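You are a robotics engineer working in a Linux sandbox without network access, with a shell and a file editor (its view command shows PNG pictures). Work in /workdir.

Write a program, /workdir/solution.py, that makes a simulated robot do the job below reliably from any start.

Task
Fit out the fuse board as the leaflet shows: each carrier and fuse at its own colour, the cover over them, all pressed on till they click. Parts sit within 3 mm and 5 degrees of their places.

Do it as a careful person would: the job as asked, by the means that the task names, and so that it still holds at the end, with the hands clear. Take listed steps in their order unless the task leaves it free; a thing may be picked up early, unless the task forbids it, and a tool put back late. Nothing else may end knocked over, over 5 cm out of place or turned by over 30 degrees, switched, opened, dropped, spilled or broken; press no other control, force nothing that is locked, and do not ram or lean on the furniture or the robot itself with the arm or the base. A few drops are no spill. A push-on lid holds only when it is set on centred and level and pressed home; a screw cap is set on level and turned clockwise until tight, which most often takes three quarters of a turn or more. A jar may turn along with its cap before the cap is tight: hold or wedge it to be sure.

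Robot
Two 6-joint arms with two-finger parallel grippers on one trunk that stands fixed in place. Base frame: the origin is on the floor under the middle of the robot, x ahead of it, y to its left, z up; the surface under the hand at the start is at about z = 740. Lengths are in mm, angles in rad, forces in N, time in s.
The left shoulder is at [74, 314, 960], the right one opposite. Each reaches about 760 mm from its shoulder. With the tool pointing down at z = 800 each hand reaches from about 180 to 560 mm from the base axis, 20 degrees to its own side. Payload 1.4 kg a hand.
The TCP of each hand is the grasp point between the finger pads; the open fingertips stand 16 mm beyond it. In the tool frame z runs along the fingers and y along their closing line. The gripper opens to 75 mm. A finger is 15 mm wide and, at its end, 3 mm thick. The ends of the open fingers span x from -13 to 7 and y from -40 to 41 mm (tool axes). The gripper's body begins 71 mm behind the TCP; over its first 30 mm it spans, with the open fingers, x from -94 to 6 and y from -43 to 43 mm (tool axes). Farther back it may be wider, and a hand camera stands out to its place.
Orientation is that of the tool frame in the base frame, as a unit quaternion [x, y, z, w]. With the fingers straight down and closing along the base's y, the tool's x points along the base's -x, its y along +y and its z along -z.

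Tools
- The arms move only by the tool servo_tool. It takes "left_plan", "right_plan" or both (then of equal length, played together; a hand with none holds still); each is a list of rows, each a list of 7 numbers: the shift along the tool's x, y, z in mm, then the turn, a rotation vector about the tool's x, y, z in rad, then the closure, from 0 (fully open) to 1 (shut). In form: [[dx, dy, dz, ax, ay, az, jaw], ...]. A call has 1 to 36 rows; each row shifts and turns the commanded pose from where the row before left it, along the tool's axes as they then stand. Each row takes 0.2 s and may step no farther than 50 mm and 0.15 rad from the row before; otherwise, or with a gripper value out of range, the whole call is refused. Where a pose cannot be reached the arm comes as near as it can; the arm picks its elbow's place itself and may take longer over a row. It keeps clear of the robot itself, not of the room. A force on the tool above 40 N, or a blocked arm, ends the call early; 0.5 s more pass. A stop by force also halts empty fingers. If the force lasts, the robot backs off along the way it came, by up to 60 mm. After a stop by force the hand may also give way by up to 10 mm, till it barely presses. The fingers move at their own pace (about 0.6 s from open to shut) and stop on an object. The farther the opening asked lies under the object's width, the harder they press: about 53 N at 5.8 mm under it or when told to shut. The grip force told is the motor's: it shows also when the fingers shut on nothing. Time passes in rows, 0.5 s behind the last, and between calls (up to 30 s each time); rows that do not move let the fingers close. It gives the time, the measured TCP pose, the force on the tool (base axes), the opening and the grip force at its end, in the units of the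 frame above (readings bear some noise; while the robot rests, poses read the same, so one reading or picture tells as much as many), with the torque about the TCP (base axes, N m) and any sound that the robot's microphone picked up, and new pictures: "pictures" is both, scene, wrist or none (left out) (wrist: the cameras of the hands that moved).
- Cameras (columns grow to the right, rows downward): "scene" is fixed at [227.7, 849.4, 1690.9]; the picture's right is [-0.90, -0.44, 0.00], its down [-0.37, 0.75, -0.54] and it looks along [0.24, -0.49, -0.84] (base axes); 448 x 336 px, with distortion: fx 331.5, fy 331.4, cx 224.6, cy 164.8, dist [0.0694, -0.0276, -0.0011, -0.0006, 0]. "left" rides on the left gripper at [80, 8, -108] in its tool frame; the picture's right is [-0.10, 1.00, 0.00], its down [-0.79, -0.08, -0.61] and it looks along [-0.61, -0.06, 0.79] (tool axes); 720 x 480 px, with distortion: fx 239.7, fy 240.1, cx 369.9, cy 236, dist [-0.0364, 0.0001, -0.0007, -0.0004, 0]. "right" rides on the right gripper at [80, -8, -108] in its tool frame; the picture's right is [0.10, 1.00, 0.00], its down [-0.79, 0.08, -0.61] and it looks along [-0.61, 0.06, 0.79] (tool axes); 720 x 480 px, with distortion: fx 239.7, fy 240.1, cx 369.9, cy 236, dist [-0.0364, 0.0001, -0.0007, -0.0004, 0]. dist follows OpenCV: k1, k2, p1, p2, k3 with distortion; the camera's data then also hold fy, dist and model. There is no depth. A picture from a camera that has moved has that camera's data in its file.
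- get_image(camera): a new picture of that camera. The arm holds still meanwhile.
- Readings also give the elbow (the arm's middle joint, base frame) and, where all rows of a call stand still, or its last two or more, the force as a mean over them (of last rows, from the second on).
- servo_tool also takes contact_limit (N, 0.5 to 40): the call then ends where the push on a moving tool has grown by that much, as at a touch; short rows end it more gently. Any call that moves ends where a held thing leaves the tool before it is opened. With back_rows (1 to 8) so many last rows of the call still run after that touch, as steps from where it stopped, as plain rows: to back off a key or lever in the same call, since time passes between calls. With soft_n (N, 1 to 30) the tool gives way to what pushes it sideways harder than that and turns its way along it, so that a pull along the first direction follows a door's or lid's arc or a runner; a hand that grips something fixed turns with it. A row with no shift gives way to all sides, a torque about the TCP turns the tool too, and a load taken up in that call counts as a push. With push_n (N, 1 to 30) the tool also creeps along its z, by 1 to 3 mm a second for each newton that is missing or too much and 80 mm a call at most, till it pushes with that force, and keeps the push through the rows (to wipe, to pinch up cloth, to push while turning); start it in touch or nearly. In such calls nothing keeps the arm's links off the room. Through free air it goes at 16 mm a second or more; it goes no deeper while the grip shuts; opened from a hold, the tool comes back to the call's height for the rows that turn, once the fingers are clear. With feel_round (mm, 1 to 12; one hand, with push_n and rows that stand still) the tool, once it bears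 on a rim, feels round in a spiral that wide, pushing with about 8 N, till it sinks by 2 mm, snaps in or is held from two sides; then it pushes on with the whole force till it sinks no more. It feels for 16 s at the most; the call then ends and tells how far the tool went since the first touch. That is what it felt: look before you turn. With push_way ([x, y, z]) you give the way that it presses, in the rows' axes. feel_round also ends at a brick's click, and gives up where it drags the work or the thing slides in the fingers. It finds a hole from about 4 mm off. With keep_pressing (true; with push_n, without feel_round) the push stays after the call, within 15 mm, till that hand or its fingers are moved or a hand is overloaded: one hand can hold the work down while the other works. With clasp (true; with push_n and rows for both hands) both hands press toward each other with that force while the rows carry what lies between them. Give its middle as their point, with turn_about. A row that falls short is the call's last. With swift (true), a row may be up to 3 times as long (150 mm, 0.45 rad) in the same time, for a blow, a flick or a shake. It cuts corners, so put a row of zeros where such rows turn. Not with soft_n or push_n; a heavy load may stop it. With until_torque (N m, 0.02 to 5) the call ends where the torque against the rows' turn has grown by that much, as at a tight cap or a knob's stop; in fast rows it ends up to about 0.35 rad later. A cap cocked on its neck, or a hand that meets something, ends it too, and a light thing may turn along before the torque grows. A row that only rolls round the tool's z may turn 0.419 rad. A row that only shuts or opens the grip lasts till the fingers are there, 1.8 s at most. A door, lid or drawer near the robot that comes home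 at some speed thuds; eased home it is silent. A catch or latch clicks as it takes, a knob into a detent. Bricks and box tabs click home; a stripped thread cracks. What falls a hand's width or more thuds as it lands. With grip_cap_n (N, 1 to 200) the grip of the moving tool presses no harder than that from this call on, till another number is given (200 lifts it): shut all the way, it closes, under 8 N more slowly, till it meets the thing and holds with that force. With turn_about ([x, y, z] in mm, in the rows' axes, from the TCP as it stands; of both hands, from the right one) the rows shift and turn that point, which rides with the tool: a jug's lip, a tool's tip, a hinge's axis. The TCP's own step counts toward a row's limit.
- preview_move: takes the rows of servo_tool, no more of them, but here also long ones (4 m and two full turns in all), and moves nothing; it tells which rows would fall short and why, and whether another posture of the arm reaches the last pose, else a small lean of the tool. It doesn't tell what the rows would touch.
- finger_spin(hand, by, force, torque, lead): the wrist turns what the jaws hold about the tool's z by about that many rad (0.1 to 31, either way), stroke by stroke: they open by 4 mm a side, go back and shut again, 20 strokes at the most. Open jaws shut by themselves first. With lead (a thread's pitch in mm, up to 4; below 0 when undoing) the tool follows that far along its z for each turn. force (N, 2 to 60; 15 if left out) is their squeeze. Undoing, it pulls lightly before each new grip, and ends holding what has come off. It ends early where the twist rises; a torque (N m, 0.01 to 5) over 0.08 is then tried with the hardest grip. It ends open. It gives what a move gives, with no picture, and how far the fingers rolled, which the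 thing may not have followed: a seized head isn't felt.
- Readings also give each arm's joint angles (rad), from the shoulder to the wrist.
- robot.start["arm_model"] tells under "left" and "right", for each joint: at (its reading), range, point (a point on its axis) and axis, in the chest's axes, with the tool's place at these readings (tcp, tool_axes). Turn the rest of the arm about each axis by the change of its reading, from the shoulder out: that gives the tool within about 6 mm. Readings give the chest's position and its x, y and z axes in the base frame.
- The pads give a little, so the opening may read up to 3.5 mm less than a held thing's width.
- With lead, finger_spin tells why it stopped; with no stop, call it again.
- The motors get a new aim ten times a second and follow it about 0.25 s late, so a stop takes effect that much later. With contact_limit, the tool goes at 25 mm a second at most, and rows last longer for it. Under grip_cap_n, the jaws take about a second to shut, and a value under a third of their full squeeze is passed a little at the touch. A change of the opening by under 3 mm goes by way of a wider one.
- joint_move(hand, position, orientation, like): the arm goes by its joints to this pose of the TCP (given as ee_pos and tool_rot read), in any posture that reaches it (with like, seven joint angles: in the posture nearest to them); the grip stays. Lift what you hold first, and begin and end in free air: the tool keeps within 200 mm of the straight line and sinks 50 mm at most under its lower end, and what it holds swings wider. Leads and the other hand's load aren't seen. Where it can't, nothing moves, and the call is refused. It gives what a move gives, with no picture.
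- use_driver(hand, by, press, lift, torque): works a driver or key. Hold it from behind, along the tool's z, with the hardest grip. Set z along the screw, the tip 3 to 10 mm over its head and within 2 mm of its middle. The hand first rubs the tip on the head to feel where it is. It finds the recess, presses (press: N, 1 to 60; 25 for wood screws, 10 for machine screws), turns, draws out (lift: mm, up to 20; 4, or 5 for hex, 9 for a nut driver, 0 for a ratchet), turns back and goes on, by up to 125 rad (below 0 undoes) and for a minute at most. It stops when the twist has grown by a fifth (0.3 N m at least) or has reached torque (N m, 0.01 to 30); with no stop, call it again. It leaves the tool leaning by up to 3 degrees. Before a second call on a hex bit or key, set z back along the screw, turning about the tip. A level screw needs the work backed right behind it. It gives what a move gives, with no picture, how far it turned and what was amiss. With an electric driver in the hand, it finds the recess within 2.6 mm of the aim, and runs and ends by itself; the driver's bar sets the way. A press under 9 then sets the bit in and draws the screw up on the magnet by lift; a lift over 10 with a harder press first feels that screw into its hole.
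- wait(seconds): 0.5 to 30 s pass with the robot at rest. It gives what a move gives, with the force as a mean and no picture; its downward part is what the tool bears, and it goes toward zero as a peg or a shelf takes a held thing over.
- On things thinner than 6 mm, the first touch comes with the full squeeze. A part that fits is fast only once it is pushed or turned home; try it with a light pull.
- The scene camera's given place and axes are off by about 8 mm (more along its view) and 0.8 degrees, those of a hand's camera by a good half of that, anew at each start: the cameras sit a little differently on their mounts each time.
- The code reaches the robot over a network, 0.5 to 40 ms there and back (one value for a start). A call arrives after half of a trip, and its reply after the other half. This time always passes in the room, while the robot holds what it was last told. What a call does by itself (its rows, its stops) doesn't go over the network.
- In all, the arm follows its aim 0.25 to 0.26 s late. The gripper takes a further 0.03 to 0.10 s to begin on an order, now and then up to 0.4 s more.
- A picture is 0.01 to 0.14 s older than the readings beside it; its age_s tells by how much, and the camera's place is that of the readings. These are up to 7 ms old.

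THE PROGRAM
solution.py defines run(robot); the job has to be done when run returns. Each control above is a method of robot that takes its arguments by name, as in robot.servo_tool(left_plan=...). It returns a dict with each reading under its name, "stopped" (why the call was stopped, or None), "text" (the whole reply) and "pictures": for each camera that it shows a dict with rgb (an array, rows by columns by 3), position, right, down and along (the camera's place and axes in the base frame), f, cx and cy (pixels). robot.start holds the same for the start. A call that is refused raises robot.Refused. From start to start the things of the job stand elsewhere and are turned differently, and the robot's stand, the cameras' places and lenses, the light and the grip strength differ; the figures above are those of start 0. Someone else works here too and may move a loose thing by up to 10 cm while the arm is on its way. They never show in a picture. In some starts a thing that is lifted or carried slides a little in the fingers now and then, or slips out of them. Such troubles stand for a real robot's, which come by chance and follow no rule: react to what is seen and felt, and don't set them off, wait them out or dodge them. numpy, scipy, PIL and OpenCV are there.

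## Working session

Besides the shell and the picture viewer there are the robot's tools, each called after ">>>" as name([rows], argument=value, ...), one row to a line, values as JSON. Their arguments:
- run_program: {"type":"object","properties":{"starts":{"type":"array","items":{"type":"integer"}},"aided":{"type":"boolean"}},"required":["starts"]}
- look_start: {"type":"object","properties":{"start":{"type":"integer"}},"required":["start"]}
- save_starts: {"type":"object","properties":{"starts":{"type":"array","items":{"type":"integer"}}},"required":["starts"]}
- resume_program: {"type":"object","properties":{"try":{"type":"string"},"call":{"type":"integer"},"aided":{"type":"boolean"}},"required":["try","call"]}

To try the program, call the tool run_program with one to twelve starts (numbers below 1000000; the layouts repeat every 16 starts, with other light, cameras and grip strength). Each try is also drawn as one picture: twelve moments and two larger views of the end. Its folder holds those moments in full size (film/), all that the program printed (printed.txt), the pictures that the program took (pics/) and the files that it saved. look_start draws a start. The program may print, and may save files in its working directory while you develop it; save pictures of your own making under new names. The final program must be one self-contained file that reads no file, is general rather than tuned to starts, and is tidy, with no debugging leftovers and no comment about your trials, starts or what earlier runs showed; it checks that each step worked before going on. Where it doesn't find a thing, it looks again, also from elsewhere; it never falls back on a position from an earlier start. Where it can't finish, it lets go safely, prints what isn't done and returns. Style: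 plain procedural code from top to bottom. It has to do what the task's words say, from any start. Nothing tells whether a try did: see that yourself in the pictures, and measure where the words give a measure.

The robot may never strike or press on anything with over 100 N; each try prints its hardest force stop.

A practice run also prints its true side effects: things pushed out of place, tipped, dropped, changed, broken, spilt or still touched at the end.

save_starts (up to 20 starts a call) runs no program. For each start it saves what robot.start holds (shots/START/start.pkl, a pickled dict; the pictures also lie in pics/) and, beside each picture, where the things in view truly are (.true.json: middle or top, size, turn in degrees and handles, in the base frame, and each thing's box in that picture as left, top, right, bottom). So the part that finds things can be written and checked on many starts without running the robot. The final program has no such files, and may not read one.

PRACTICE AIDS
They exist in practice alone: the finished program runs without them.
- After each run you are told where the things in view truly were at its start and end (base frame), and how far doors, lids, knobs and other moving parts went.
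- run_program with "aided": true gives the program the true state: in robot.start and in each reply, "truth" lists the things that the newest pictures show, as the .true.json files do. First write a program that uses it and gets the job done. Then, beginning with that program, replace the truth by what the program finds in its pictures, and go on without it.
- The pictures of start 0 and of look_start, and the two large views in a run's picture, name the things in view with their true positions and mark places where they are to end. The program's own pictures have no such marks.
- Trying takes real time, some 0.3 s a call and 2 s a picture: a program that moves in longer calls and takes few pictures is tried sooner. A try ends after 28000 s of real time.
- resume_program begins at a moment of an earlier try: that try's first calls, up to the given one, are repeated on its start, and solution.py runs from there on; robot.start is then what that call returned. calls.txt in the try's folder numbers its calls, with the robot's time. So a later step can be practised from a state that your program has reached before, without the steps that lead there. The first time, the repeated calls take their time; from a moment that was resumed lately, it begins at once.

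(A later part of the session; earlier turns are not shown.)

```bash
cd /workdir && wc -l p/*.py && cat p/01*.py p/02*.py p/03*.py p/04*.py
```

```text
   26 p/01_head.py
   82 p/02_geom.py
   93 p/03_kin.py
   93 p/04_move.py
  169 p/05_cam.py
  108 p/06_board.py
  169 p/07_parts.py
  135 p/08_scene.py
  117 p/09_plan.py
  154 p/10_look.py
  230 p/11_act.py
   55 p/12_run.py
 1431 total
"""Fit out the fuse board: four carriers, then four fuses, then the cover.

Lengths are in mm and angles in rad. Poses are 4 x 4 matrices in a frame that is the robot's base
frame raised to the table top. The readings of the arms are a few degrees off, so both arms are
first calibrated on the board; every grasp and every insertion is then guided by the hand cameras.
"""
import itertools
from types import SimpleNamespace

import cv2
import numpy as np
from scipy.linalg import block_diag
from scipy.optimize import least_squares
from scipy.spatial import ConvexHull
from scipy.spatial.transform import Rotation

X, Y, Z = np.eye(3)
CORNERS = np.array(list(itertools.product((-1.0, 1.0), repeat=3)))
TABLE_HEIGHT = 740.0
COLOURS = ("green", "yellow", "red", "blue")


class Trouble(Exception):
    """A step did not work out."""


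# ---------------------------------------------------------------- poses

def pose(shift=(0, 0, 0), turn=(0, 0, 0)):
    """Pose from a shift and a rotation vector; both may be stacked."""
    shift, turn = np.broadcast_arrays(np.asarray(shift, float), np.asarray(turn, float))
    T = np.zeros(shift.shape[:-1] + (4, 4))
    T[..., :3, :3] = Rotation.from_rotvec(turn.reshape(-1, 3).copy()).as_matrix().reshape(T[..., :3, :3].shape)
    T[..., :3, 3] = shift
    T[..., 3, 3] = 1
    return T


def as_vector(T):
    """Shift and rotation vector of a pose."""
    turn = Rotation.from_matrix(T[..., :3, :3].reshape(-1, 3, 3)).as_rotvec()
    return np.concatenate([T[..., :3, 3], turn.reshape(T.shape[:-2] + (3,))], -1)


def inverse(T):
    U = T.copy()
    U[..., :3, :3] = np.swapaxes(T[..., :3, :3], -1, -2)
    U[..., :3, 3:] = -U[..., :3, :3] @ T[..., :3, 3:]
    return U


def apply(T, points):
    """Rows of points carried by a pose, or by each of a stack of poses."""
    return np.asarray(points, float) @ np.swapaxes(T[..., :3, :3], -1, -2) + T[..., None, :3, 3]


def between(A, B, share):
    """The poses at the given shares of the straight way from A to B."""
    step = np.multiply.outer(share, as_vector(inverse(A) @ B))
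    return A @ pose(step[..., :3], step[..., 3:])


def raised(T, height):
    return pose(np.multiply.outer(height, Z)) @ T


def levelled(T, height):
    return pose([*T[:2, 3], height], Z * np.arctan2(T[1, 0], T[0, 0]))


def length(vectors):
    return np.linalg.norm(vectors, axis=-1)


def unit(vectors):
    return vectors / np.maximum(length(vectors), 1e-9)[..., None]


def grid(xs, ys, height, spacing):
    x, y = np.meshgrid(np.arange(*xs, spacing), np.arange(*ys, spacing))
    return np.stack([x, y, np.full(x.shape, height)], -1).astype(float)


def box(T, low, high):
    """A box, given by two corners in the frame T, as (pose of its middle, half sizes)."""
    return T @ pose(np.add(low, high) / 2), np.subtract(high, low) / 2


def distance(points, boxes):
    """Distance of points from the nearest box; negative inside."""
    nearest = np.full(points.shape[:-1], 1e3)
    for T, half in boxes:
        beyond = abs((points - T[:3, 3]) @ T[:3, :3]) - half
        nearest = np.minimum(nearest, length(np.maximum(beyond, 0)) + np.minimum(beyond.max(-1), 0))
    return nearest


def behind(points, eye, boxes):
    """Which points the boxes hide from the eye."""
    hidden = np.zeros(len(points), bool)
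    for T, half in boxes:
        start = apply(inverse(T), points)
        way = apply(inverse(T), [eye]) - start + 1e-9
        near, far = np.sort([(-half - start) / way, (half - start) / way], axis=0)
        hidden |= (far.min(1) > np.maximum(near.max(1), 0)) & (near.max(1) < 1)
    return hidden


# ---------------------------------------------------------------- arm model

SHOULDER = np.array([60.0, 300.0, 0.0])          # of the left arm, from the chest
LINKS = np.array([(0, 0, 0), (20, 0, 0), (0, 0, 264), (-60, 0, 245), (0, 0, 73.9), (0, 0, 0), (44, 0, 166.4)])
AXES = np.array([Z, Y, Y, Y, X, Z])
LOWEST = np.array([-1.5, -0.9, 0.27, -1.5, -1.5, -2.02])
HIGHEST = np.array([1.5, 2.02, 2.9, 1.5, 1.5, 2.02])
DROOP = np.array([0, 2, 1.5, 10, 0, 0]) * 1e-5     # unread give of the joints, rad per mm of lever


def forward(q):
    """Tool pose relative to the shoulder."""
    T = np.eye(4)
    for i in range(6):
        T = T @ pose(LINKS[i], np.multiply.outer(q[..., i], AXES[i]))
    return T @ pose(LINKS[6])


def backward(T):
    """Elbow-up joints for tool poses relative to the shoulder; NaN beyond the arm's length."""
    wrist = T[..., :3, 3] - T[..., :3, :3] @ LINKS[6]
    swing = np.arctan2(wrist[..., 1], wrist[..., 0])
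    outward = np.cos(swing) * T[..., 0, 2] + np.sin(swing) * T[..., 1, 2]
    across = np.cos(swing)[..., None] * T[..., 1, :3] - np.sin(swing)[..., None] * T[..., 0, :3]
    pitch = np.arctan2(outward, T[..., 2, 2]) % (2 * np.pi)
    out = length(wrist[..., :2]) - LINKS[1, 0] - LINKS[4, 2] * np.sin(pitch)
    up = wrist[..., 2] - LINKS[4, 2] * np.cos(pitch)
    upper, fore = length(LINKS[2:4])
    with np.errstate(invalid="ignore"):
        bend = np.arccos((out ** 2 + up ** 2 - upper ** 2 - fore ** 2) / (2 * upper * fore))
    shoulder = np.arctan2(out, up) - np.arctan2(fore * np.sin(bend), upper + fore * np.cos(bend))
    elbow = bend - np.arctan2(LINKS[3, 0], LINKS[3, 2])
    return np.stack([swing, shoulder, elbow, pitch - shoulder - elbow, -np.arcsin(np.clip(across[..., 2], -1, 1)),
                     np.arctan2(across[..., 0], across[..., 1])], -1)


def levers(q):
    """How far out the weight lies that each joint bears."""
    out = np.sin(np.cumsum(q[..., 1:4], -1) - [0, 0.24, 0]) * [528, 252, 110]
    return out @ np.tril(np.ones((3, 3))) @ np.eye(6)[1:4]


def tool_at(arm, q):
    """Where the tool truly is at these joint readings."""
    return arm.base @ forward(q + arm.zero + DROOP * levers(q))


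def joints_for(arm, T):
    """The joint readings at which the tool truly is at T."""
    q = backward(inverse(arm.base) @ T) - arm.zero
    return q - DROOP * levers(q)


def slack(q):
    """How far the joints are from their nearest stop; negative where out of reach."""
    return np.nan_to_num(np.minimum(q - LOWEST, HIGHEST - q).min(-1), nan=-1.0)


def jacobian(arm, q, point):
    """Shift of a point that rides with the tool, and turn of the tool, for each joint."""
    T, columns = arm.base, []
    for link, axis, angle in zip(LINKS, AXES, q + arm.zero):
        T = T @ pose(link, axis * angle)
        columns.append(np.r_[np.cross(T[:3, :3] @ axis, point - T[:3, 3]), T[:3, :3] @ axis])
    return np.array(columns).T


def read_pose(arm):
    turn = Rotation.from_quat(arm.reply[arm.name + "_tool_rot"]).as_rotvec()
    return pose(arm.reply[arm.name + "_ee_pos"] - arm.shoulder, turn)


def take_readings(arm, reply):
    """Store a reply; the coarse joint readings are refined with the finer TCP reading."""
    arm.reply, arm.gap = reply, reply[arm.name + "_finger_gap"]
    arm.clicks += any(sound in str(reply.get("heard")) for sound in ("snap", "click"))
    j = reply[arm.name + "_joint angles"]
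    q = np.array([j[0], j[1], j[3], j[4], j[5] - np.pi / 2, j[6]]) * [-arm.side, 1, 1, 1, -arm.side, -arm.side]
    places = forward(q + np.vstack([np.zeros(6), np.eye(6) * 1e-4]))[:, :3, 3]
    rates = (places[1:] - places[0]) / 1e-4
    arm.q = q + rates @ np.linalg.solve(rates.T @ rates + 1e3 * np.eye(3), read_pose(arm)[:3, 3] - places[0])


def new_arm(robot, name, side):
    arm = SimpleNamespace(robot=robot, name=name, side=side, zero=np.zeros(6), mount=None, jaw=0.0, clicks=0,
                          balance=np.ones(3, np.float32), load=None)
    arm.shoulder = np.round(robot.start["chest position"]) + SHOULDER * [1, side, 1]
    arm.base = pose(arm.shoulder - TABLE_HEIGHT * Z)
    take_readings(arm, robot.start)
    arm.command, arm.aim, arm.stickiness = read_pose(arm), arm.q, np.zeros((2, 6))
    return arm



# ---------------------------------------------------------------- driving the soft joints

FRICTION = np.array([9, 4, 4, 12, 14, 14]) * 1e-3         # lead of the command at which an unloaded joint slips
FRICTION_RISE = np.array([0, 4.1, 4, 9, 0, 0]) * 1e-5     # and what each mm of lever adds to it
SAG = np.array([0, -5, -3, 0, 0, 0]) * 1e-3               # lead that makes up for uncompensated weight
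STIFFNESS = np.array([80, 80, 80, 10, 10, 10]) * 1e3      # N mm / rad


def play(arm, commands, gap=None, picture=False):
    """Lead the command through these joint values, a row each. False if the robot stopped early."""
    if gap is not None:
        arm.jaw = float(np.clip(1 - gap / 75, 0, 1))
    rows = []
    for T in forward(np.array(commands) + SAG):
        parts = 2
        while parts > 1:
            step = as_vector(inverse(arm.command) @ T)
            parts = np.ceil(max(length(step[:3]) / 49, length(step[3:]) / 0.147, 1))
            row = np.r_[np.round(step[:3] / parts, 1), np.round(step[3:] / parts, 3), arm.jaw]
            arm.command = arm.command @ pose(row[:3], row[3:6])
            rows.append(row.tolist())
    arm.aim = commands[-1]
    while rows:
        plan, rows = rows[:36], rows[36:]
        reply = arm.robot.servo_tool(**{arm.name + "_plan": plan}, pictures="wrist" if picture and not rows else "none")
        take_readings(arm, reply)
        if reply["stopped"]:
            arm.command, arm.aim = read_pose(arm), arm.q
            return False
    return True


def lead(arm, q, step):
    """How far the command has to be ahead of each joint for it to move this way."""
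    return np.sign(step) * (FRICTION + FRICTION_RISE * abs(levers(q)) + np.where(step > 0, *arm.stickiness))


def follow(arm, path, **options):
    """Move along joint values, with the command ahead by just the friction."""
    steps = np.diff(np.vstack([arm.q, path]), axis=0)
    leads = lead(arm, path, steps) * np.clip(abs(steps) * len(path) / 0.004, 0, 1)
    ahead = path + leads
    return play(arm, [arm.q + 0.8 * leads[0], *ahead, ahead[-1], path[-1] + 0.5 * leads[-1]], **options)


def glide(arm, T, pace=8.0, **options):
    """Move the tool straight to T at so many mm a row."""
    now = tool_at(arm, arm.q)
    step = as_vector(inverse(now) @ T)
    count = int(max(length(step[:3]), length(step[3:]) * 200) / pace) + 2
    path = joints_for(arm, between(now, T, np.arange(1, count + 1) / count))
    if slack(path[-1]) < -0.02:
        raise Trouble("a pose is out of reach")
    return follow(arm, path[slack(path) >= -0.02], **options)


def nudge(arm, step, **options):
    """A short pulse beyond the friction: steps finer than those of a joint that sticks and slips."""
    before = arm.q
    pulse = before + lead(arm, before, step) + 1.2 * step
    play(arm, [pulse, pulse, before + step], **options)
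    dbg('      nudge',step*1000,(arm.q-before)*1000,lead(arm,before,step)*1000)  #D
    missing = np.clip((step - (arm.q - before)) * np.sign(step), -0.003, 0.003)
    arm.stickiness = np.clip(arm.stickiness + 0.5 * missing * [step > 0, step < 0], -0.008, 0.008)


def settle(arm, T, point, tolerance, span=30, height=0.15, rounds=6):
    """Nudge until a point of the tool is within tolerance of where it is at T, with little twist."""
    for _ in range(rounds):
        now = tool_at(arm, arm.q)
        place = apply(now, [point])[0]
        rates = jacobian(arm, arm.q, place)
        weights = np.diag([1, 1, height, span / 2, span / 2, span])
        weights[:2, 2] = -rates[:2, 1] / rates[2, 1]
        miss, rates = weights @ np.r_[apply(T, [point])[0] - place, as_vector(T @ inverse(now))[3:]], weights @ rates
        if length(miss) < tolerance:
            return True
        choices = []
        for used in itertools.product((0, 1), repeat=6):
            step = np.linalg.lstsq(rates * used, miss, rcond=None)[0] * used
            scatter = (np.array([1.5, 2.5, 2.5, 1.2, 1.2, 1.5]) / 1000 + 0.15 * abs(step)) * used
            choices.append((np.square(miss - rates @ step).sum() + np.square(rates * scatter).sum(), step))
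        nudge(arm, min(choices[1:], key=lambda choice: choice[0])[1])
    return False


def push(arm, point, force, rows=4, **options):
    """Build up a force at a point of the tool by asking each joint for its share of the torque."""
    torque = force @ jacobian(arm, arm.q, apply(tool_at(arm, arm.q), [point])[0])[:3]
    aim = arm.q + torque / STIFFNESS + lead(arm, arm.q, torque) * [0, 1, 0, 0, 0, 0]
    return play(arm, np.linspace(arm.aim, aim, rows + 1)[1:], **options)
```

```bash
cd /workdir && cat p/05*.py p/06*.py p/07*.py
```

```text
# ---------------------------------------------------------------- pictures

# Outline of the finger on the +y side as the hand camera sees it, with y counted from its pad.
FINGER_OUTLINE = np.array([(-58, 0, -60), (-42, 0, -35), (-19.3, 0, 0), (-5.3, 0, 16), (5.4, 0, 16), (5.4, 1.5, 16),
                           (7.2, 6.2, -13), (7.6, 23, -54), (7.6, 23, -64)])
PALM_OUTLINE = np.array([(9, -62, -62), (9, 62, -62), (-10, 42, -125), (-10, -42, -125)])


def new_view(arm, picture):
    """A hand camera's picture with the state of the arm and the camera's calibrated pose."""
    if arm.mount is None:
        turn = Rotation.from_matrix(np.c_[picture["right"], picture["down"], picture["along"]]).as_rotvec()
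        arm.mount = inverse(forward(arm.q)) @ pose(picture["position"] - arm.shoulder, turn)
    return SimpleNamespace(rgb=picture["rgb"] * arm.balance, focal=np.array([picture["f"], picture["fy"]]),
                           centre=np.array([picture["cx"], picture["cy"]]), lens=np.array(picture["dist"], float),
                           arm=arm, q=arm.q, gap=arm.gap, camera=tool_at(arm, arm.q) @ arm.mount, clear=None)


def project(view, points):
    """Pixels of points; those outside the lens's field land far off the picture."""
    local = (np.asarray(points, float) - view.camera[:3, 3]) @ view.camera[:3, :3]
    depth = np.maximum(local[..., 2], length(local[..., :2]) / 2.8 + 1e-6)
    x, y = local[..., 0] / depth, local[..., 1] / depth
    k1, k2, p1, p2, k3 = view.lens
    r = x * x + y * y
    gain = 1 + r * (k1 + r * (k2 + r * k3))
    return view.centre + view.focal * np.stack([x * gain + 2 * p1 * x * y + p2 * (r + 2 * x * x),
                                                y * gain + 2 * p2 * x * y + p1 * (r + 2 * y * y)], -1)


def rays(view, pixels):
    ideal = (np.reshape(pixels, (-1, 1, 2)) - view.centre) / view.focal
    flat = cv2.undistortPointsIter(ideal, np.eye(3), view.lens, None, None, (3, 20, 1e-6))[:, 0]
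    return unit(np.c_[flat, np.ones(len(flat))] @ view.camera[:3, :3].T)


def on_level(view, pixels, height):
    """Where the rays of these pixels come down to a height."""
    eye, ways = view.camera[:3, 3], rays(view, pixels)
    return eye + ways * ((height - eye[2]) / np.minimum(ways[:, 2:], -1e-3))


def sample(image, pixels):
    """Values of an image between its pixels; zero outside it."""
    flat = np.float32(pixels).reshape(-1, 2)
    rows = np.resize(flat, (len(flat) // 256 + 1, 256, 2))
    values = cv2.remap(np.asarray(image, np.float32), rows, None, cv2.INTER_LINEAR)
    return values.reshape((-1,) + image.shape[2:])[:len(flat)].reshape(np.shape(pixels)[:-1] + image.shape[2:])


def finger_outlines(gap):
    return [(FINGER_OUTLINE + Y * gap / 2) * [1, side, 1] for side in (-1, 1)]


def clear_mask(view):
    """The pixels that show neither the gripper nor the picture's rim."""
    if view.clear is None:
        view.clear = np.zeros(view.rgb.shape[:2], np.uint8)
        view.clear[4:-4, 4:-4] = 1
        for outline in finger_outlines(view.gap) + [PALM_OUTLINE]:
            pixels = [np.int32(np.round(project(view, apply(view.camera @ inverse(view.arm.mount), outline))))]
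            cv2.polylines(cv2.fillPoly(view.clear, pixels, 0), pixels, True, 0, 5)
    return view.clear


def in_sight(view, points, boxes=()):
    return (sample(clear_mask(view), project(view, points)) > 0.99) & ~behind(points, view.camera[:3, 3], boxes)


def along_lines(starts, ends, spacing, margin):
    """Points along straight edges, a margin short of their ends, and the edges' directions."""
    points, ways = [], []
    for start, end in zip(np.asarray(starts, float), np.asarray(ends, float)):
        span, way = length(end - start), unit(end - start)
        steps = np.linspace(margin, span - margin, int(span / spacing) + 2)
        points.append(start + steps[:, None] * way)
        ways.append(np.tile(way, (len(steps), 1)))
    return np.vstack(points), np.vstack(ways)


def any_edge(profiles):
    return length(np.gradient(profiles, axis=1))


def find_edges(view, points, ways, reach, strength):
    """Search across projected edges: the normals, the offset of the best edge and its strength."""
    pixels = project(view, points)
    normals = unit(project(view, points + ways) - pixels)[:, ::-1] * [1, -1]
    steps = np.arange(-reach - 1, reach + 1.01, 0.5)
    profiles = sample(view.rgb, pixels[:, None] + steps[:, None] * normals[:, None])
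    response = strength(cv2.GaussianBlur(profiles, (5, 1), 1.0))
    best = (response * (1 - 0.5 * (steps / reach) ** 2))[:, 2:-2].argmax(1) + 2
    before, peak, after = (response[np.arange(len(best)), best + i] for i in (-1, 0, 1))
    fine = 0.5 * (before - after) / np.minimum(before - 2 * peak + after, -1e-6)
    return normals, steps[best] + 0.5 * np.clip(fine, -1, 1), peak * (abs(fine) < 1)


def doubt(shift, turn):
    """Covariance of a pose from its spread along and about its own axes."""
    return np.diag(np.r_[np.ones(3) * shift, np.ones(3) * turn] ** 2)


def fit_edges(view, prior, spread, outline, reaches, strength=any_edge, faintest=3.0, bleed=0.01):
    """Fit a pose, from a prior and its covariance, so that the outline lies on the picture's edges.

    outline(T) gives edge points and their directions in the thing's frame; the whole outline may
    seem wider or narrower by about bleed pixels. The result holds the pose, its covariance, and the
    number and share of the points that lie on an edge.
    """
    T, stiffness = prior, np.linalg.inv(block_diag(spread, bleed ** 2))
    for reach in reaches:
        local, ways = outline(T)
        if len(local) < 6:
            return SimpleNamespace(pose=prior, spread=spread, hits=0, share=0.0)
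        points = apply(T, local)
        normals, offsets, peaks = find_edges(view, points, ways @ T[:3, :3].T, reach, strength)
        moved = project(view, points[:, None] + T[:3, :3].T * 0.01) - project(view, points)[:, None]
        slopes = (moved * normals[:, None]).sum(2) * 100
        rates = np.c_[slopes, np.cross(local, slopes), np.ones(len(local))]
        step, away = np.zeros(7), np.r_[as_vector(inverse(prior) @ T), 0]
        for scale in np.array([1, 0.6, 0.4, 0.25, 0.2, 0.2]) * reach:
            weights = (peaks > faintest) / (1 + ((offsets - rates @ step) / scale) ** 2) / (1.3 + scale ** 2)
            information = (rates.T * weights) @ rates + stiffness
            step = np.linalg.solve(information, (rates.T * weights) @ offsets - stiffness @ away)
        T = T @ pose(step[:3], step[3:6])
    hits = ((peaks > faintest) & (abs(offsets - rates @ step) < np.maximum(0.7, 0.65 * length(slopes)))).sum()
    return SimpleNamespace(pose=T, spread=np.linalg.inv(information)[:6, :6], hits=hits, share=hits / len(local))


def calibrate_camera(arm, views):
    """Find how the camera sits on the hand from the open, dark fingers, and make the table look grey."""
    shadow = SimpleNamespace(**vars(views[0]))
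    brightest = np.max([view.rgb.max(2) / np.median(view.rgb.max(2)) for view in views], 0)
    shadow.rgb, shadow.camera = np.dstack([np.minimum(brightest, 1.05) * 200] * 3), arm.mount
    left, right = finger_outlines(shadow.gap)
    edges = along_lines([*left[2:], *right[1:-1]], [*left[1:-1], *right[2:]], 5, 0.5)
    fit = fit_edges(shadow, np.eye(4), doubt(5, 0.006), lambda T: edges, (40, 25, 12, 6, 3, 2),
                    lambda profiles: np.gradient(profiles[..., 0], axis=1))
    arm.mount = arm.finger_mount = inverse(fit.pose) @ arm.mount if fit.share > 0.4 else arm.mount
    table, shown = grid((300, 620), (-300, 700), 0, 20).reshape(-1, 3), []
    for view in views:
        view.camera = tool_at(arm, view.q) @ arm.mount
        shown.extend(sample(view.rgb, project(view, table))[in_sight(view, table)])
    arm.balance = np.float32(TABLE_GREY / np.percentile(shown, 60, axis=0))
    for view in views:
        view.rgb *= arm.balance


# ---------------------------------------------------------------- colours

TABLE_GREY = 170.0
# Hue and its tolerance in degrees, and the least saturation, once the table has been made grey.
TINTS = {"green": (130, 35, 0.3), "yellow": (52, 10, 0.42), "red": (358, 13, 0.45), "blue": (222, 20, 0.44),
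         "brown": (24, 12, 0.43), "brass": (36, 11, 0.5), "wood": (20, 22, 0.12)}


def has_tint(rgb, colour):
    hue, tolerance, least = TINTS[colour]
    h, s, v = cv2.split(cv2.cvtColor(rgb / TABLE_GREY, cv2.COLOR_RGB2HSV))
    return (abs((h - hue + 180) % 360 - 180) < tolerance) & (s > least) & (s * v > least / 4)


def patches(view, colour):
    """Middles and areas of the patches of one colour."""
    mask = cv2.morphologyEx(has_tint(view.rgb, colour) * clear_mask(view), cv2.MORPH_CLOSE, np.ones((5, 5)))
    _, _, stats, middles = cv2.connectedComponentsWithStats(mask)
    big = 1 + np.flatnonzero(stats[1:, cv2.CC_STAT_AREA] >= 6)
    return middles[big], stats[big, cv2.CC_STAT_AREA]

# ---------------------------------------------------------------- the board

# The board's frame lies on the table under the middle of the four blocks, x from green to blue.
BLOCK_X = np.array([-81.0, -27.0, 27.0, 81.0])
BLOCK_TOP, PLATE_TOP, LABEL_Y = 36.7, 18.7, -58.25
MARKS = np.array([(x, 0, BLOCK_TOP) for x in BLOCK_X] + [(x, LABEL_Y, PLATE_TOP) for x in BLOCK_X])


def rectangle(middle, half_x, half_y, spacing, solid):
    """Rows of edge point, direction, and whether a wall drops away under the edge."""
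    corners = middle + np.array([(-1, -1, 0), (1, -1, 0), (1, 1, 0), (-1, 1, 0)]) * [half_x, half_y, 0]
    points, ways = along_lines(corners, np.roll(corners, -1, 0), spacing, 3)
    return np.c_[points, ways, np.full(len(points), solid)]


BOARD_EDGES = np.vstack([rectangle(mark, 17.1, 38.1, 8, 1) for mark in MARKS[:4]]
                        + [rectangle(mark, 12.8, 6.8, 8, 0) for mark in MARKS[:4]]
                        + [rectangle(mark, 23.15, 10.65, 8, 0) for mark in MARKS[4:]]
                        + [rectangle(np.array([0, -9.5, PLATE_TOP]), 124.3, 65, 10, 1)])


def board_boxes(T):
    return ([box(T, (x - 18, -39, 0), (x + 18, 39, BLOCK_TOP - 0.2)) for x in BLOCK_X]
            + [box(T, (-125, -75, 0), (125, 56, PLATE_TOP - 0.2))])


def fit_board(view, T, spread, reaches, boxes=()):
    """Edge fit of the board; None unless most of what should be seen of it is seen."""
    def outline(T):
        points, ways, solid = BOARD_EDGES[:, :3], BOARD_EDGES[:, 3:6], BOARD_EDGES[:, 6] > 0
        eye = (inverse(T) @ view.camera)[:3, 3]
        wall_in_view = solid & (((eye - points) * np.cross(ways, Z)).sum(1) > 0)
        keep = ~wall_in_view & in_sight(view, apply(T, points), [*board_boxes(T), *boxes])
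        return points[keep], ways[keep]

    fit = fit_edges(view, T, spread, outline, reaches, faintest=4.0)
    marks = apply(fit.pose, MARKS + [0, 0, 0.3] + np.outer(np.arange(8) // 4, [0, -8.5, 0]))
    right = [has_tint(sample(view.rgb, project(view, marks[i]) + CORNERS[None, ::2, :2]), COLOURS[i % 4]).any()
             for i in np.flatnonzero(in_sight(view, marks, [*board_boxes(fit.pose), *boxes]))]
    return fit if fit.hits > 50 and fit.share > 0.66 and 2 * sum(right) >= len(right) else None


def search_board(view, boxes=()):
    """Find the board anywhere in a picture by its rows of coloured stripes and labels."""
    middles = [patches(view, colour)[0] for colour in COLOURS]
    guesses = {}
    for first, second in itertools.combinations(range(8), 2):
        if first // 4 != second // 4 or not (len(middles[first % 4]) and len(middles[second % 4])):
            continue
        for a, b in itertools.product(*(on_level(view, middles[i % 4], MARKS[i, 2]) for i in (first, second))):
            scale = length(b - a) / length(MARKS[second] - MARKS[first])
            if 0.65 < scale < 1.5:
                T = pose(a, Z * np.arctan2(*(b - a)[1::-1]))
                expected = project(view, apply(T, (MARKS - MARKS[first]) * scale))
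                pairs = tuple((i, j) for i in range(8) for j, miss in enumerate(length(middles[i % 4] - expected[i]))
                              if miss < 0.3 * length(expected[1] - expected[2]))
                guesses[pairs] = T @ pose(-MARKS[first])
    fits = []
    for pairs in sorted(guesses, key=lambda pairs: -len(dict(pairs)))[:12]:
        if len(dict(pairs)) < 3 or any(fit.share > 0.8 for fit in fits):
            break
        marks, pixels = MARKS[[i for i, _ in pairs]], [middles[i % 4][j] for i, j in pairs]

        def shifted(x):
            return view.camera @ pose(x[:3] * 60, x[3:] * 0.08) @ inverse(view.camera) @ guesses[pairs]

        x = least_squares(lambda x: np.r_[(project(view, apply(shifted(x), marks)) - pixels).ravel(), x],
                          np.zeros(6), loss="soft_l1", max_nfev=25).x
        fit = fit_board(view, shifted(x), doubt(25, 0.1), (6, 4, 3, 2, 2), boxes)
        if fit and fit.pose[2, 2] > 0.97 and abs(fit.pose[2, 3]) < 80:
            fits.append(fit)
    return max(fits, key=lambda fit: fit.hits, default=None)


def calibrate(world, views):
    """Fit both arms' base poses and joint zeros, and the board's pose, to sightings of the board."""
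    spread = np.array([10, 4, 7, 0.006, 0.01, 0.008, 0.012, 0.02, 0.06, 0.03, 0.06, 0.003, 0.003, 0.003])
    sightings = []
    for arm in world.arms:
        own = [view for view in views if view.arm is arm]
        weights = []
        for view in own:
            T = inverse(view.board)
            lever = np.block([[T[:3, :3], np.cross(T[:3, 3], T[:3, :3].T).T], [np.zeros((3, 3)), T[:3, :3]]])
            play = lever * [0.7, 0.7, 0.7, 0.003, 0.003, 0.003]
            weights.append(np.linalg.inv(np.linalg.cholesky(view.spread + play @ play.T)))
        sightings.append((np.reshape([view.q for view in own], (-1, 6)),
                          np.reshape([view.board for view in own], (-1, 4, 4)), np.reshape(weights, (-1, 6, 6))))

    def misses(x):
        world.board = pose([*x[:2] * 10, 0], Z * x[2] / 30)
        result = [x[3:]]
        for arm, errors, (q, seen, weights) in zip(world.arms, x[3:].reshape(2, -1) * spread, sightings):
            arm.base = pose(arm.shoulder - TABLE_HEIGHT * Z + errors[:3], errors[3:6] - 0.018 * Y)
            arm.zero, arm.mount = np.r_[0, errors[6:11]], pose(turn=errors[11:]) @ arm.finger_mount
            miss = as_vector(inverse(tool_at(arm, q) @ arm.mount @ seen) @ world.board) if len(q) else q
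            result.append(np.einsum("nij,nj->ni", weights, miss).ravel())
        return np.concatenate(result)

    nearest = min(views, key=lambda view: length(view.board[:3, 3]))
    T = nearest.camera @ nearest.board
    x = np.r_[T[:2, 3] / 10, np.arctan2(T[1, 0], T[0, 0]) * 30, np.zeros(2 * len(spread))]
    for loss in ("soft_l1", "cauchy"):
        x = least_squares(misses, x, loss=loss, f_scale=3, max_nfev=30).x
    misses(x)
    world.misses = misses(x)  #D



# ---------------------------------------------------------------- the parts

def new_part(kind, colour, body, metal=(), rests=(), seat=(0, 0, 0)):
    """A part's frame lies in the middle of its body, x along it and z up as it is to be seated.

    metal lists the corners of boxes that stand out from the body. Each rest is a way the part can
    lie on a level surface: its turn about x and about y, and the height of its middle.
    """
    hull = ConvexHull(body)
    bare_ends = (kind == "fuse") & (abs(hull.equations[:, 0]) > 0.9)
    return SimpleNamespace(kind=kind, colour=colour, name=kind if kind == "cover" else f"{colour} {kind}",
                           hull=hull, painted=~bare_ends, half=body.max(0), rests=rests,
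                           metal=[box(np.eye(4), *np.sort(corners, 0)) for corners in metal],
                           seat=pose(seat, Z * np.pi / 2 * (kind != "cover")), pose=None, seated=False)


def rings(*profile):
    angles = np.arange(20) * np.pi / 10
    return np.array([(radius * np.cos(a), radius * np.sin(a), height) for radius, height in profile for a in angles])


def new_carrier(index):
    rounding = unit(CORNERS[1:] + 1) * 2.5
    body = (CORNERS[:, None] * ([31.5, 10.5, 4.5] + rounding)).reshape(-1, 3)
    pin = 16 + 3 * index
    one_end = np.array([[(17, -10, 7), (23, 10, 13)], [(17, 8, 11), (23, 11.5, 20)], [(17, -11.5, 11), (23, -8, 20)],
                        [(26.5, -5, 7), (28.5, 5, 19)], [(pin - 2, -2, -21), (pin + 2, 2, -7)]])
    rests = [(0, 0, 21), (np.pi / 2, 0, 13), (0.87, 0, 14), (np.pi, 0, 20), (0, 0, 7), (0, 0.37, 6)]
    return new_part("carrier", COLOURS[index], body, [*one_end, *one_end * [-1, 1, 1]], rests,
                    (BLOCK_X[index], 0, BLOCK_TOP + 7))


def new_fuse(index):
    caps = [[(14.7 * side, -6.3, -6.3), (25.5 * side, 6.3, 6.3)] for side in (-1, 1)]
    return new_part("fuse", COLOURS[index], rings((6.5, -14.7), (6.5, 14.7))[:, ::-1], caps, [(0, 0, 7), (0, 0, 3)],
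                    (BLOCK_X[index], 0, 64))


def new_cover():
    return new_part("cover", "brown", CORNERS * [102, 42, 30], [[(-12, -12, 30), (12, 12, 56)]], [(0, 0, 30)],
                    (0, 0, PLATE_TOP + 30))


KNOB = new_part("knob", "brown", rings((11.5, 30), (14, 42), (14, 53), (11, 56)))


def mark(part):
    """The middle of what is coloured on a part, in its frame."""
    return 44.0 * Z * (part.kind == "cover")


def part_boxes(part, T):
    return [(T, part.half)] + [(T @ middle, half) for middle, half in part.metal]


def part_outline(part, eye):
    """Points and directions round what the eye, given in the part's frame, sees of its body."""
    hull = part.hull
    seen = part.painted & (hull.equations @ np.r_[eye, 1] > 0)
    face, corner = np.nonzero(seen[:, None] & ~seen[hull.neighbors])
    if not len(face):
        return np.zeros((2, 0, 3))
    start, end, inner = (hull.points[hull.simplices[face, (corner + i) % 3]] for i in (1, 2, 0))
    ways = unit(end - start) * np.sign((np.cross(end - start, inner - start) * (eye - start)).sum(1))[:, None]
    reached = np.r_[0, np.cumsum(length(end - start))]
    steps = np.linspace(0, reached[-1], 50 + int(reached[-1] / 6), endpoint=False)
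    share, edge = np.modf(np.interp(steps, reached, range(len(reached))))
    edge = edge.astype(int)
    return start[edge] + share[:, None] * (end - start)[edge], ways[edge]


def fit_part(view, part, T, spread, reach):
    """Edge fit of a part that is at most so many mm from T."""
    def outline(T):
        eye = (inverse(T) @ view.camera)[:3, 3]
        points, ways = part_outline(part, eye)
        keep = in_sight(view, apply(T, points))
        if part.kind != "fuse":
            keep &= ~behind(points, eye, [(middle, half + 0.8) for middle, half in part.metal])
        return points[keep], ways[keep]

    def paint_begins(profiles):
        hue = np.cos(np.radians(TINTS[part.colour][0] - np.array([0, 120, 240])))
        richness = 100 * (profiles @ hue) / (profiles.mean(2) + 40)
        painted = np.pad(has_tint(profiles, part.colour), ((0, 0), (5, 5)), "edge")
        return np.gradient(richness, axis=1) * cv2.blur(0.2 + (painted[:, 10:] & ~painted[:, :-10]), (5, 1))

    def faint_edge(profiles):
        change = np.gradient(profiles, axis=1)
        change = cv2.blur(change / np.sqrt(1 + length(change) / 2)[..., None], (1, 7))
        greening = cv2.blur(change @ [-1.0, 1.5, -0.5], (3, 1))
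        return length(change) + 3 * greening * (part.kind == "cover")

    if part.kind == "cover":
        knob = fit_part(view, KNOB, T, spread, reach)
        if knob.share > 0.4:
            T, spread = knob.pose, knob.spread + doubt(0.7, 0)
    pixels = reach * view.focal[0] / length(T[:3, 3] - view.camera[:3, 3])
    reaches = np.round(np.geomspace(max(pixels, 3), 3, 4))
    if part.kind in ("cover", "holder"):
        return fit_edges(view, T, spread, outline, reaches, faint_edge, faintest=0.8, bleed=0.3)
    return fit_edges(view, T, spread, outline, reaches, paint_begins, bleed=1.0)


def likeness(view, part, poses):
    """For poses at about one place: how well the part's paint and brass overlap those in the picture."""
    middle = apply(poses, part.hull.points).mean((0, 1))
    zoom = length(middle - view.camera[:3, 3]) / view.focal[0]
    corner = project(view, middle) - 60 / zoom
    window = corner + grid((0, 120), (0, 120), 0, 1)[..., :2] / zoom
    rgb, clear = sample(view.rgb, window), sample(clear_mask(view), window) > 0.99
    paint, brass = has_tint(rgb, part.colour), has_tint(rgb, "brass") & (part.kind == "carrier")
    paint, brass = (cv2.dilate(np.uint8(mask), cv2.getStructuringElement(1, (3, 3))) > 0 for mask in (paint, brass))
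    solids = [part.hull.points] + [apply(middle, CORNERS * half) for middle, half in part.metal]
    centres = np.array([solid.mean(0) for solid in solids])
    roots = np.clip(centres, -part.half, part.half)
    corners = [np.int32((project(view, apply(poses, solid)) - corner) * zoom * 8) for solid in solids]
    scores = []
    for i, eye in enumerate((inverse(poses) @ view.camera)[:, :3, 3]):
        drawn = np.zeros((120, 120), np.uint8)
        for j in np.argsort(((centres - roots) * (eye - roots)).sum(1)):
            cv2.fillConvexPoly(drawn, cv2.convexHull(corners[j][i]), 2 * (part.kind == "carrier") if j else 1, 8, 3)
        near = cv2.dilate(drawn, np.ones((15, 15), np.uint8)) > 0
        agreed = (drawn == 1) & paint | (drawn == 2) & brass
        scores.append((agreed & clear).sum() / (30 + (((drawn > 0) | near & (paint | brass)) & clear).sum()))
    return np.array(scores)


def view_doubt(view, place):
    """How far a place may seem to shift because the camera's pose is not known exactly."""
    return doubt(0.3 + 0.004 * length(place - view.camera[:3, 3]), 0.004)


def level_doubt(T, height):
    """Covariance of a thing that lies level but may be shifted and turned."""
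    axes = np.kron(np.eye(2), T[:3, :3])
    return axes.T @ doubt((6, 6, height), (0.01, 0.01, 0.2)) @ axes


def guess_pose(part, pixel, views, solids):
    """The best pose of a part whose colour shows at a pixel of the last view, at rest on the table or a solid."""
    around = (on_level(views[-1], pixel, 25 + mark(part)[2]) + 15 * CORNERS) * [1, 1, 0] + 5 * Z
    grounds = set(np.max([(T[2, 3] + half[2]) * (distance(around, [(T, half)]) < 0)
                          for T, half in solids if half[2] < 20], 0))
    guesses, fits = [], []
    for ground, (roll, pitch, height) in itertools.product(grounds, part.rests):
        if ground + height < part.rests[1 if part.kind == "carrier" else 0][2]:
            continue
        middle = on_level(views[-1], pixel, ground + height + mark(part)[2])[0] - mark(part)
        headings = np.arange(0, np.pi * (2 if roll % np.pi or pitch else 1), np.pi / 20)
        poses = pose(middle, np.outer(headings, Z)) @ pose(turn=(roll, pitch, 0))
        if part.kind != "cover":
            poses = pose(grid((-6, 7), (-6, 7), 0, 3).reshape(-1, 3)) @ poses[likeness(views[-1], part, poses).argmax()]
            poses = poses[[likeness(views[-1], part, poses).argmax()]]
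        guesses += [(T, 0.06 * sum([bool(roll or pitch), roll > 2, ground > 0 and height > 7])) for T in poses]
    for T, oddness in guesses:
        fit, scores = SimpleNamespace(pose=T.copy(), spread=level_doubt(T, 1)), []
        for view in [views[-1], *views]:
            fit = fit_part(view, part, fit.pose, fit.spread + view_doubt(view, T[:3, 3]), 4 + 4 * (part.kind == "cover"))
            scores.append(fit.share)
        scores = [likeness(view, KNOB, fit.pose[None])[0] ** 0.5 * share if part.kind == "cover"
                  else likeness(view, part, fit.pose[None])[0] for view, share in zip(views, scores[1:])]
        fit.score = np.mean(scores) - oddness - 0.01 * abs(fit.pose[2, 3] - T[2, 3])
        fit.pose[:3, 3] = on_level(views[-1], project(views[-1], fit.pose[:3, 3]), T[2, 3])[0]
        fit.score -= 0.2 * (distance(apply(fit.pose, CORNERS * part.half / 2), solids).min() < -1)
        fits.append(fit)
    return max(fits, key=lambda fit: fit.score)
```

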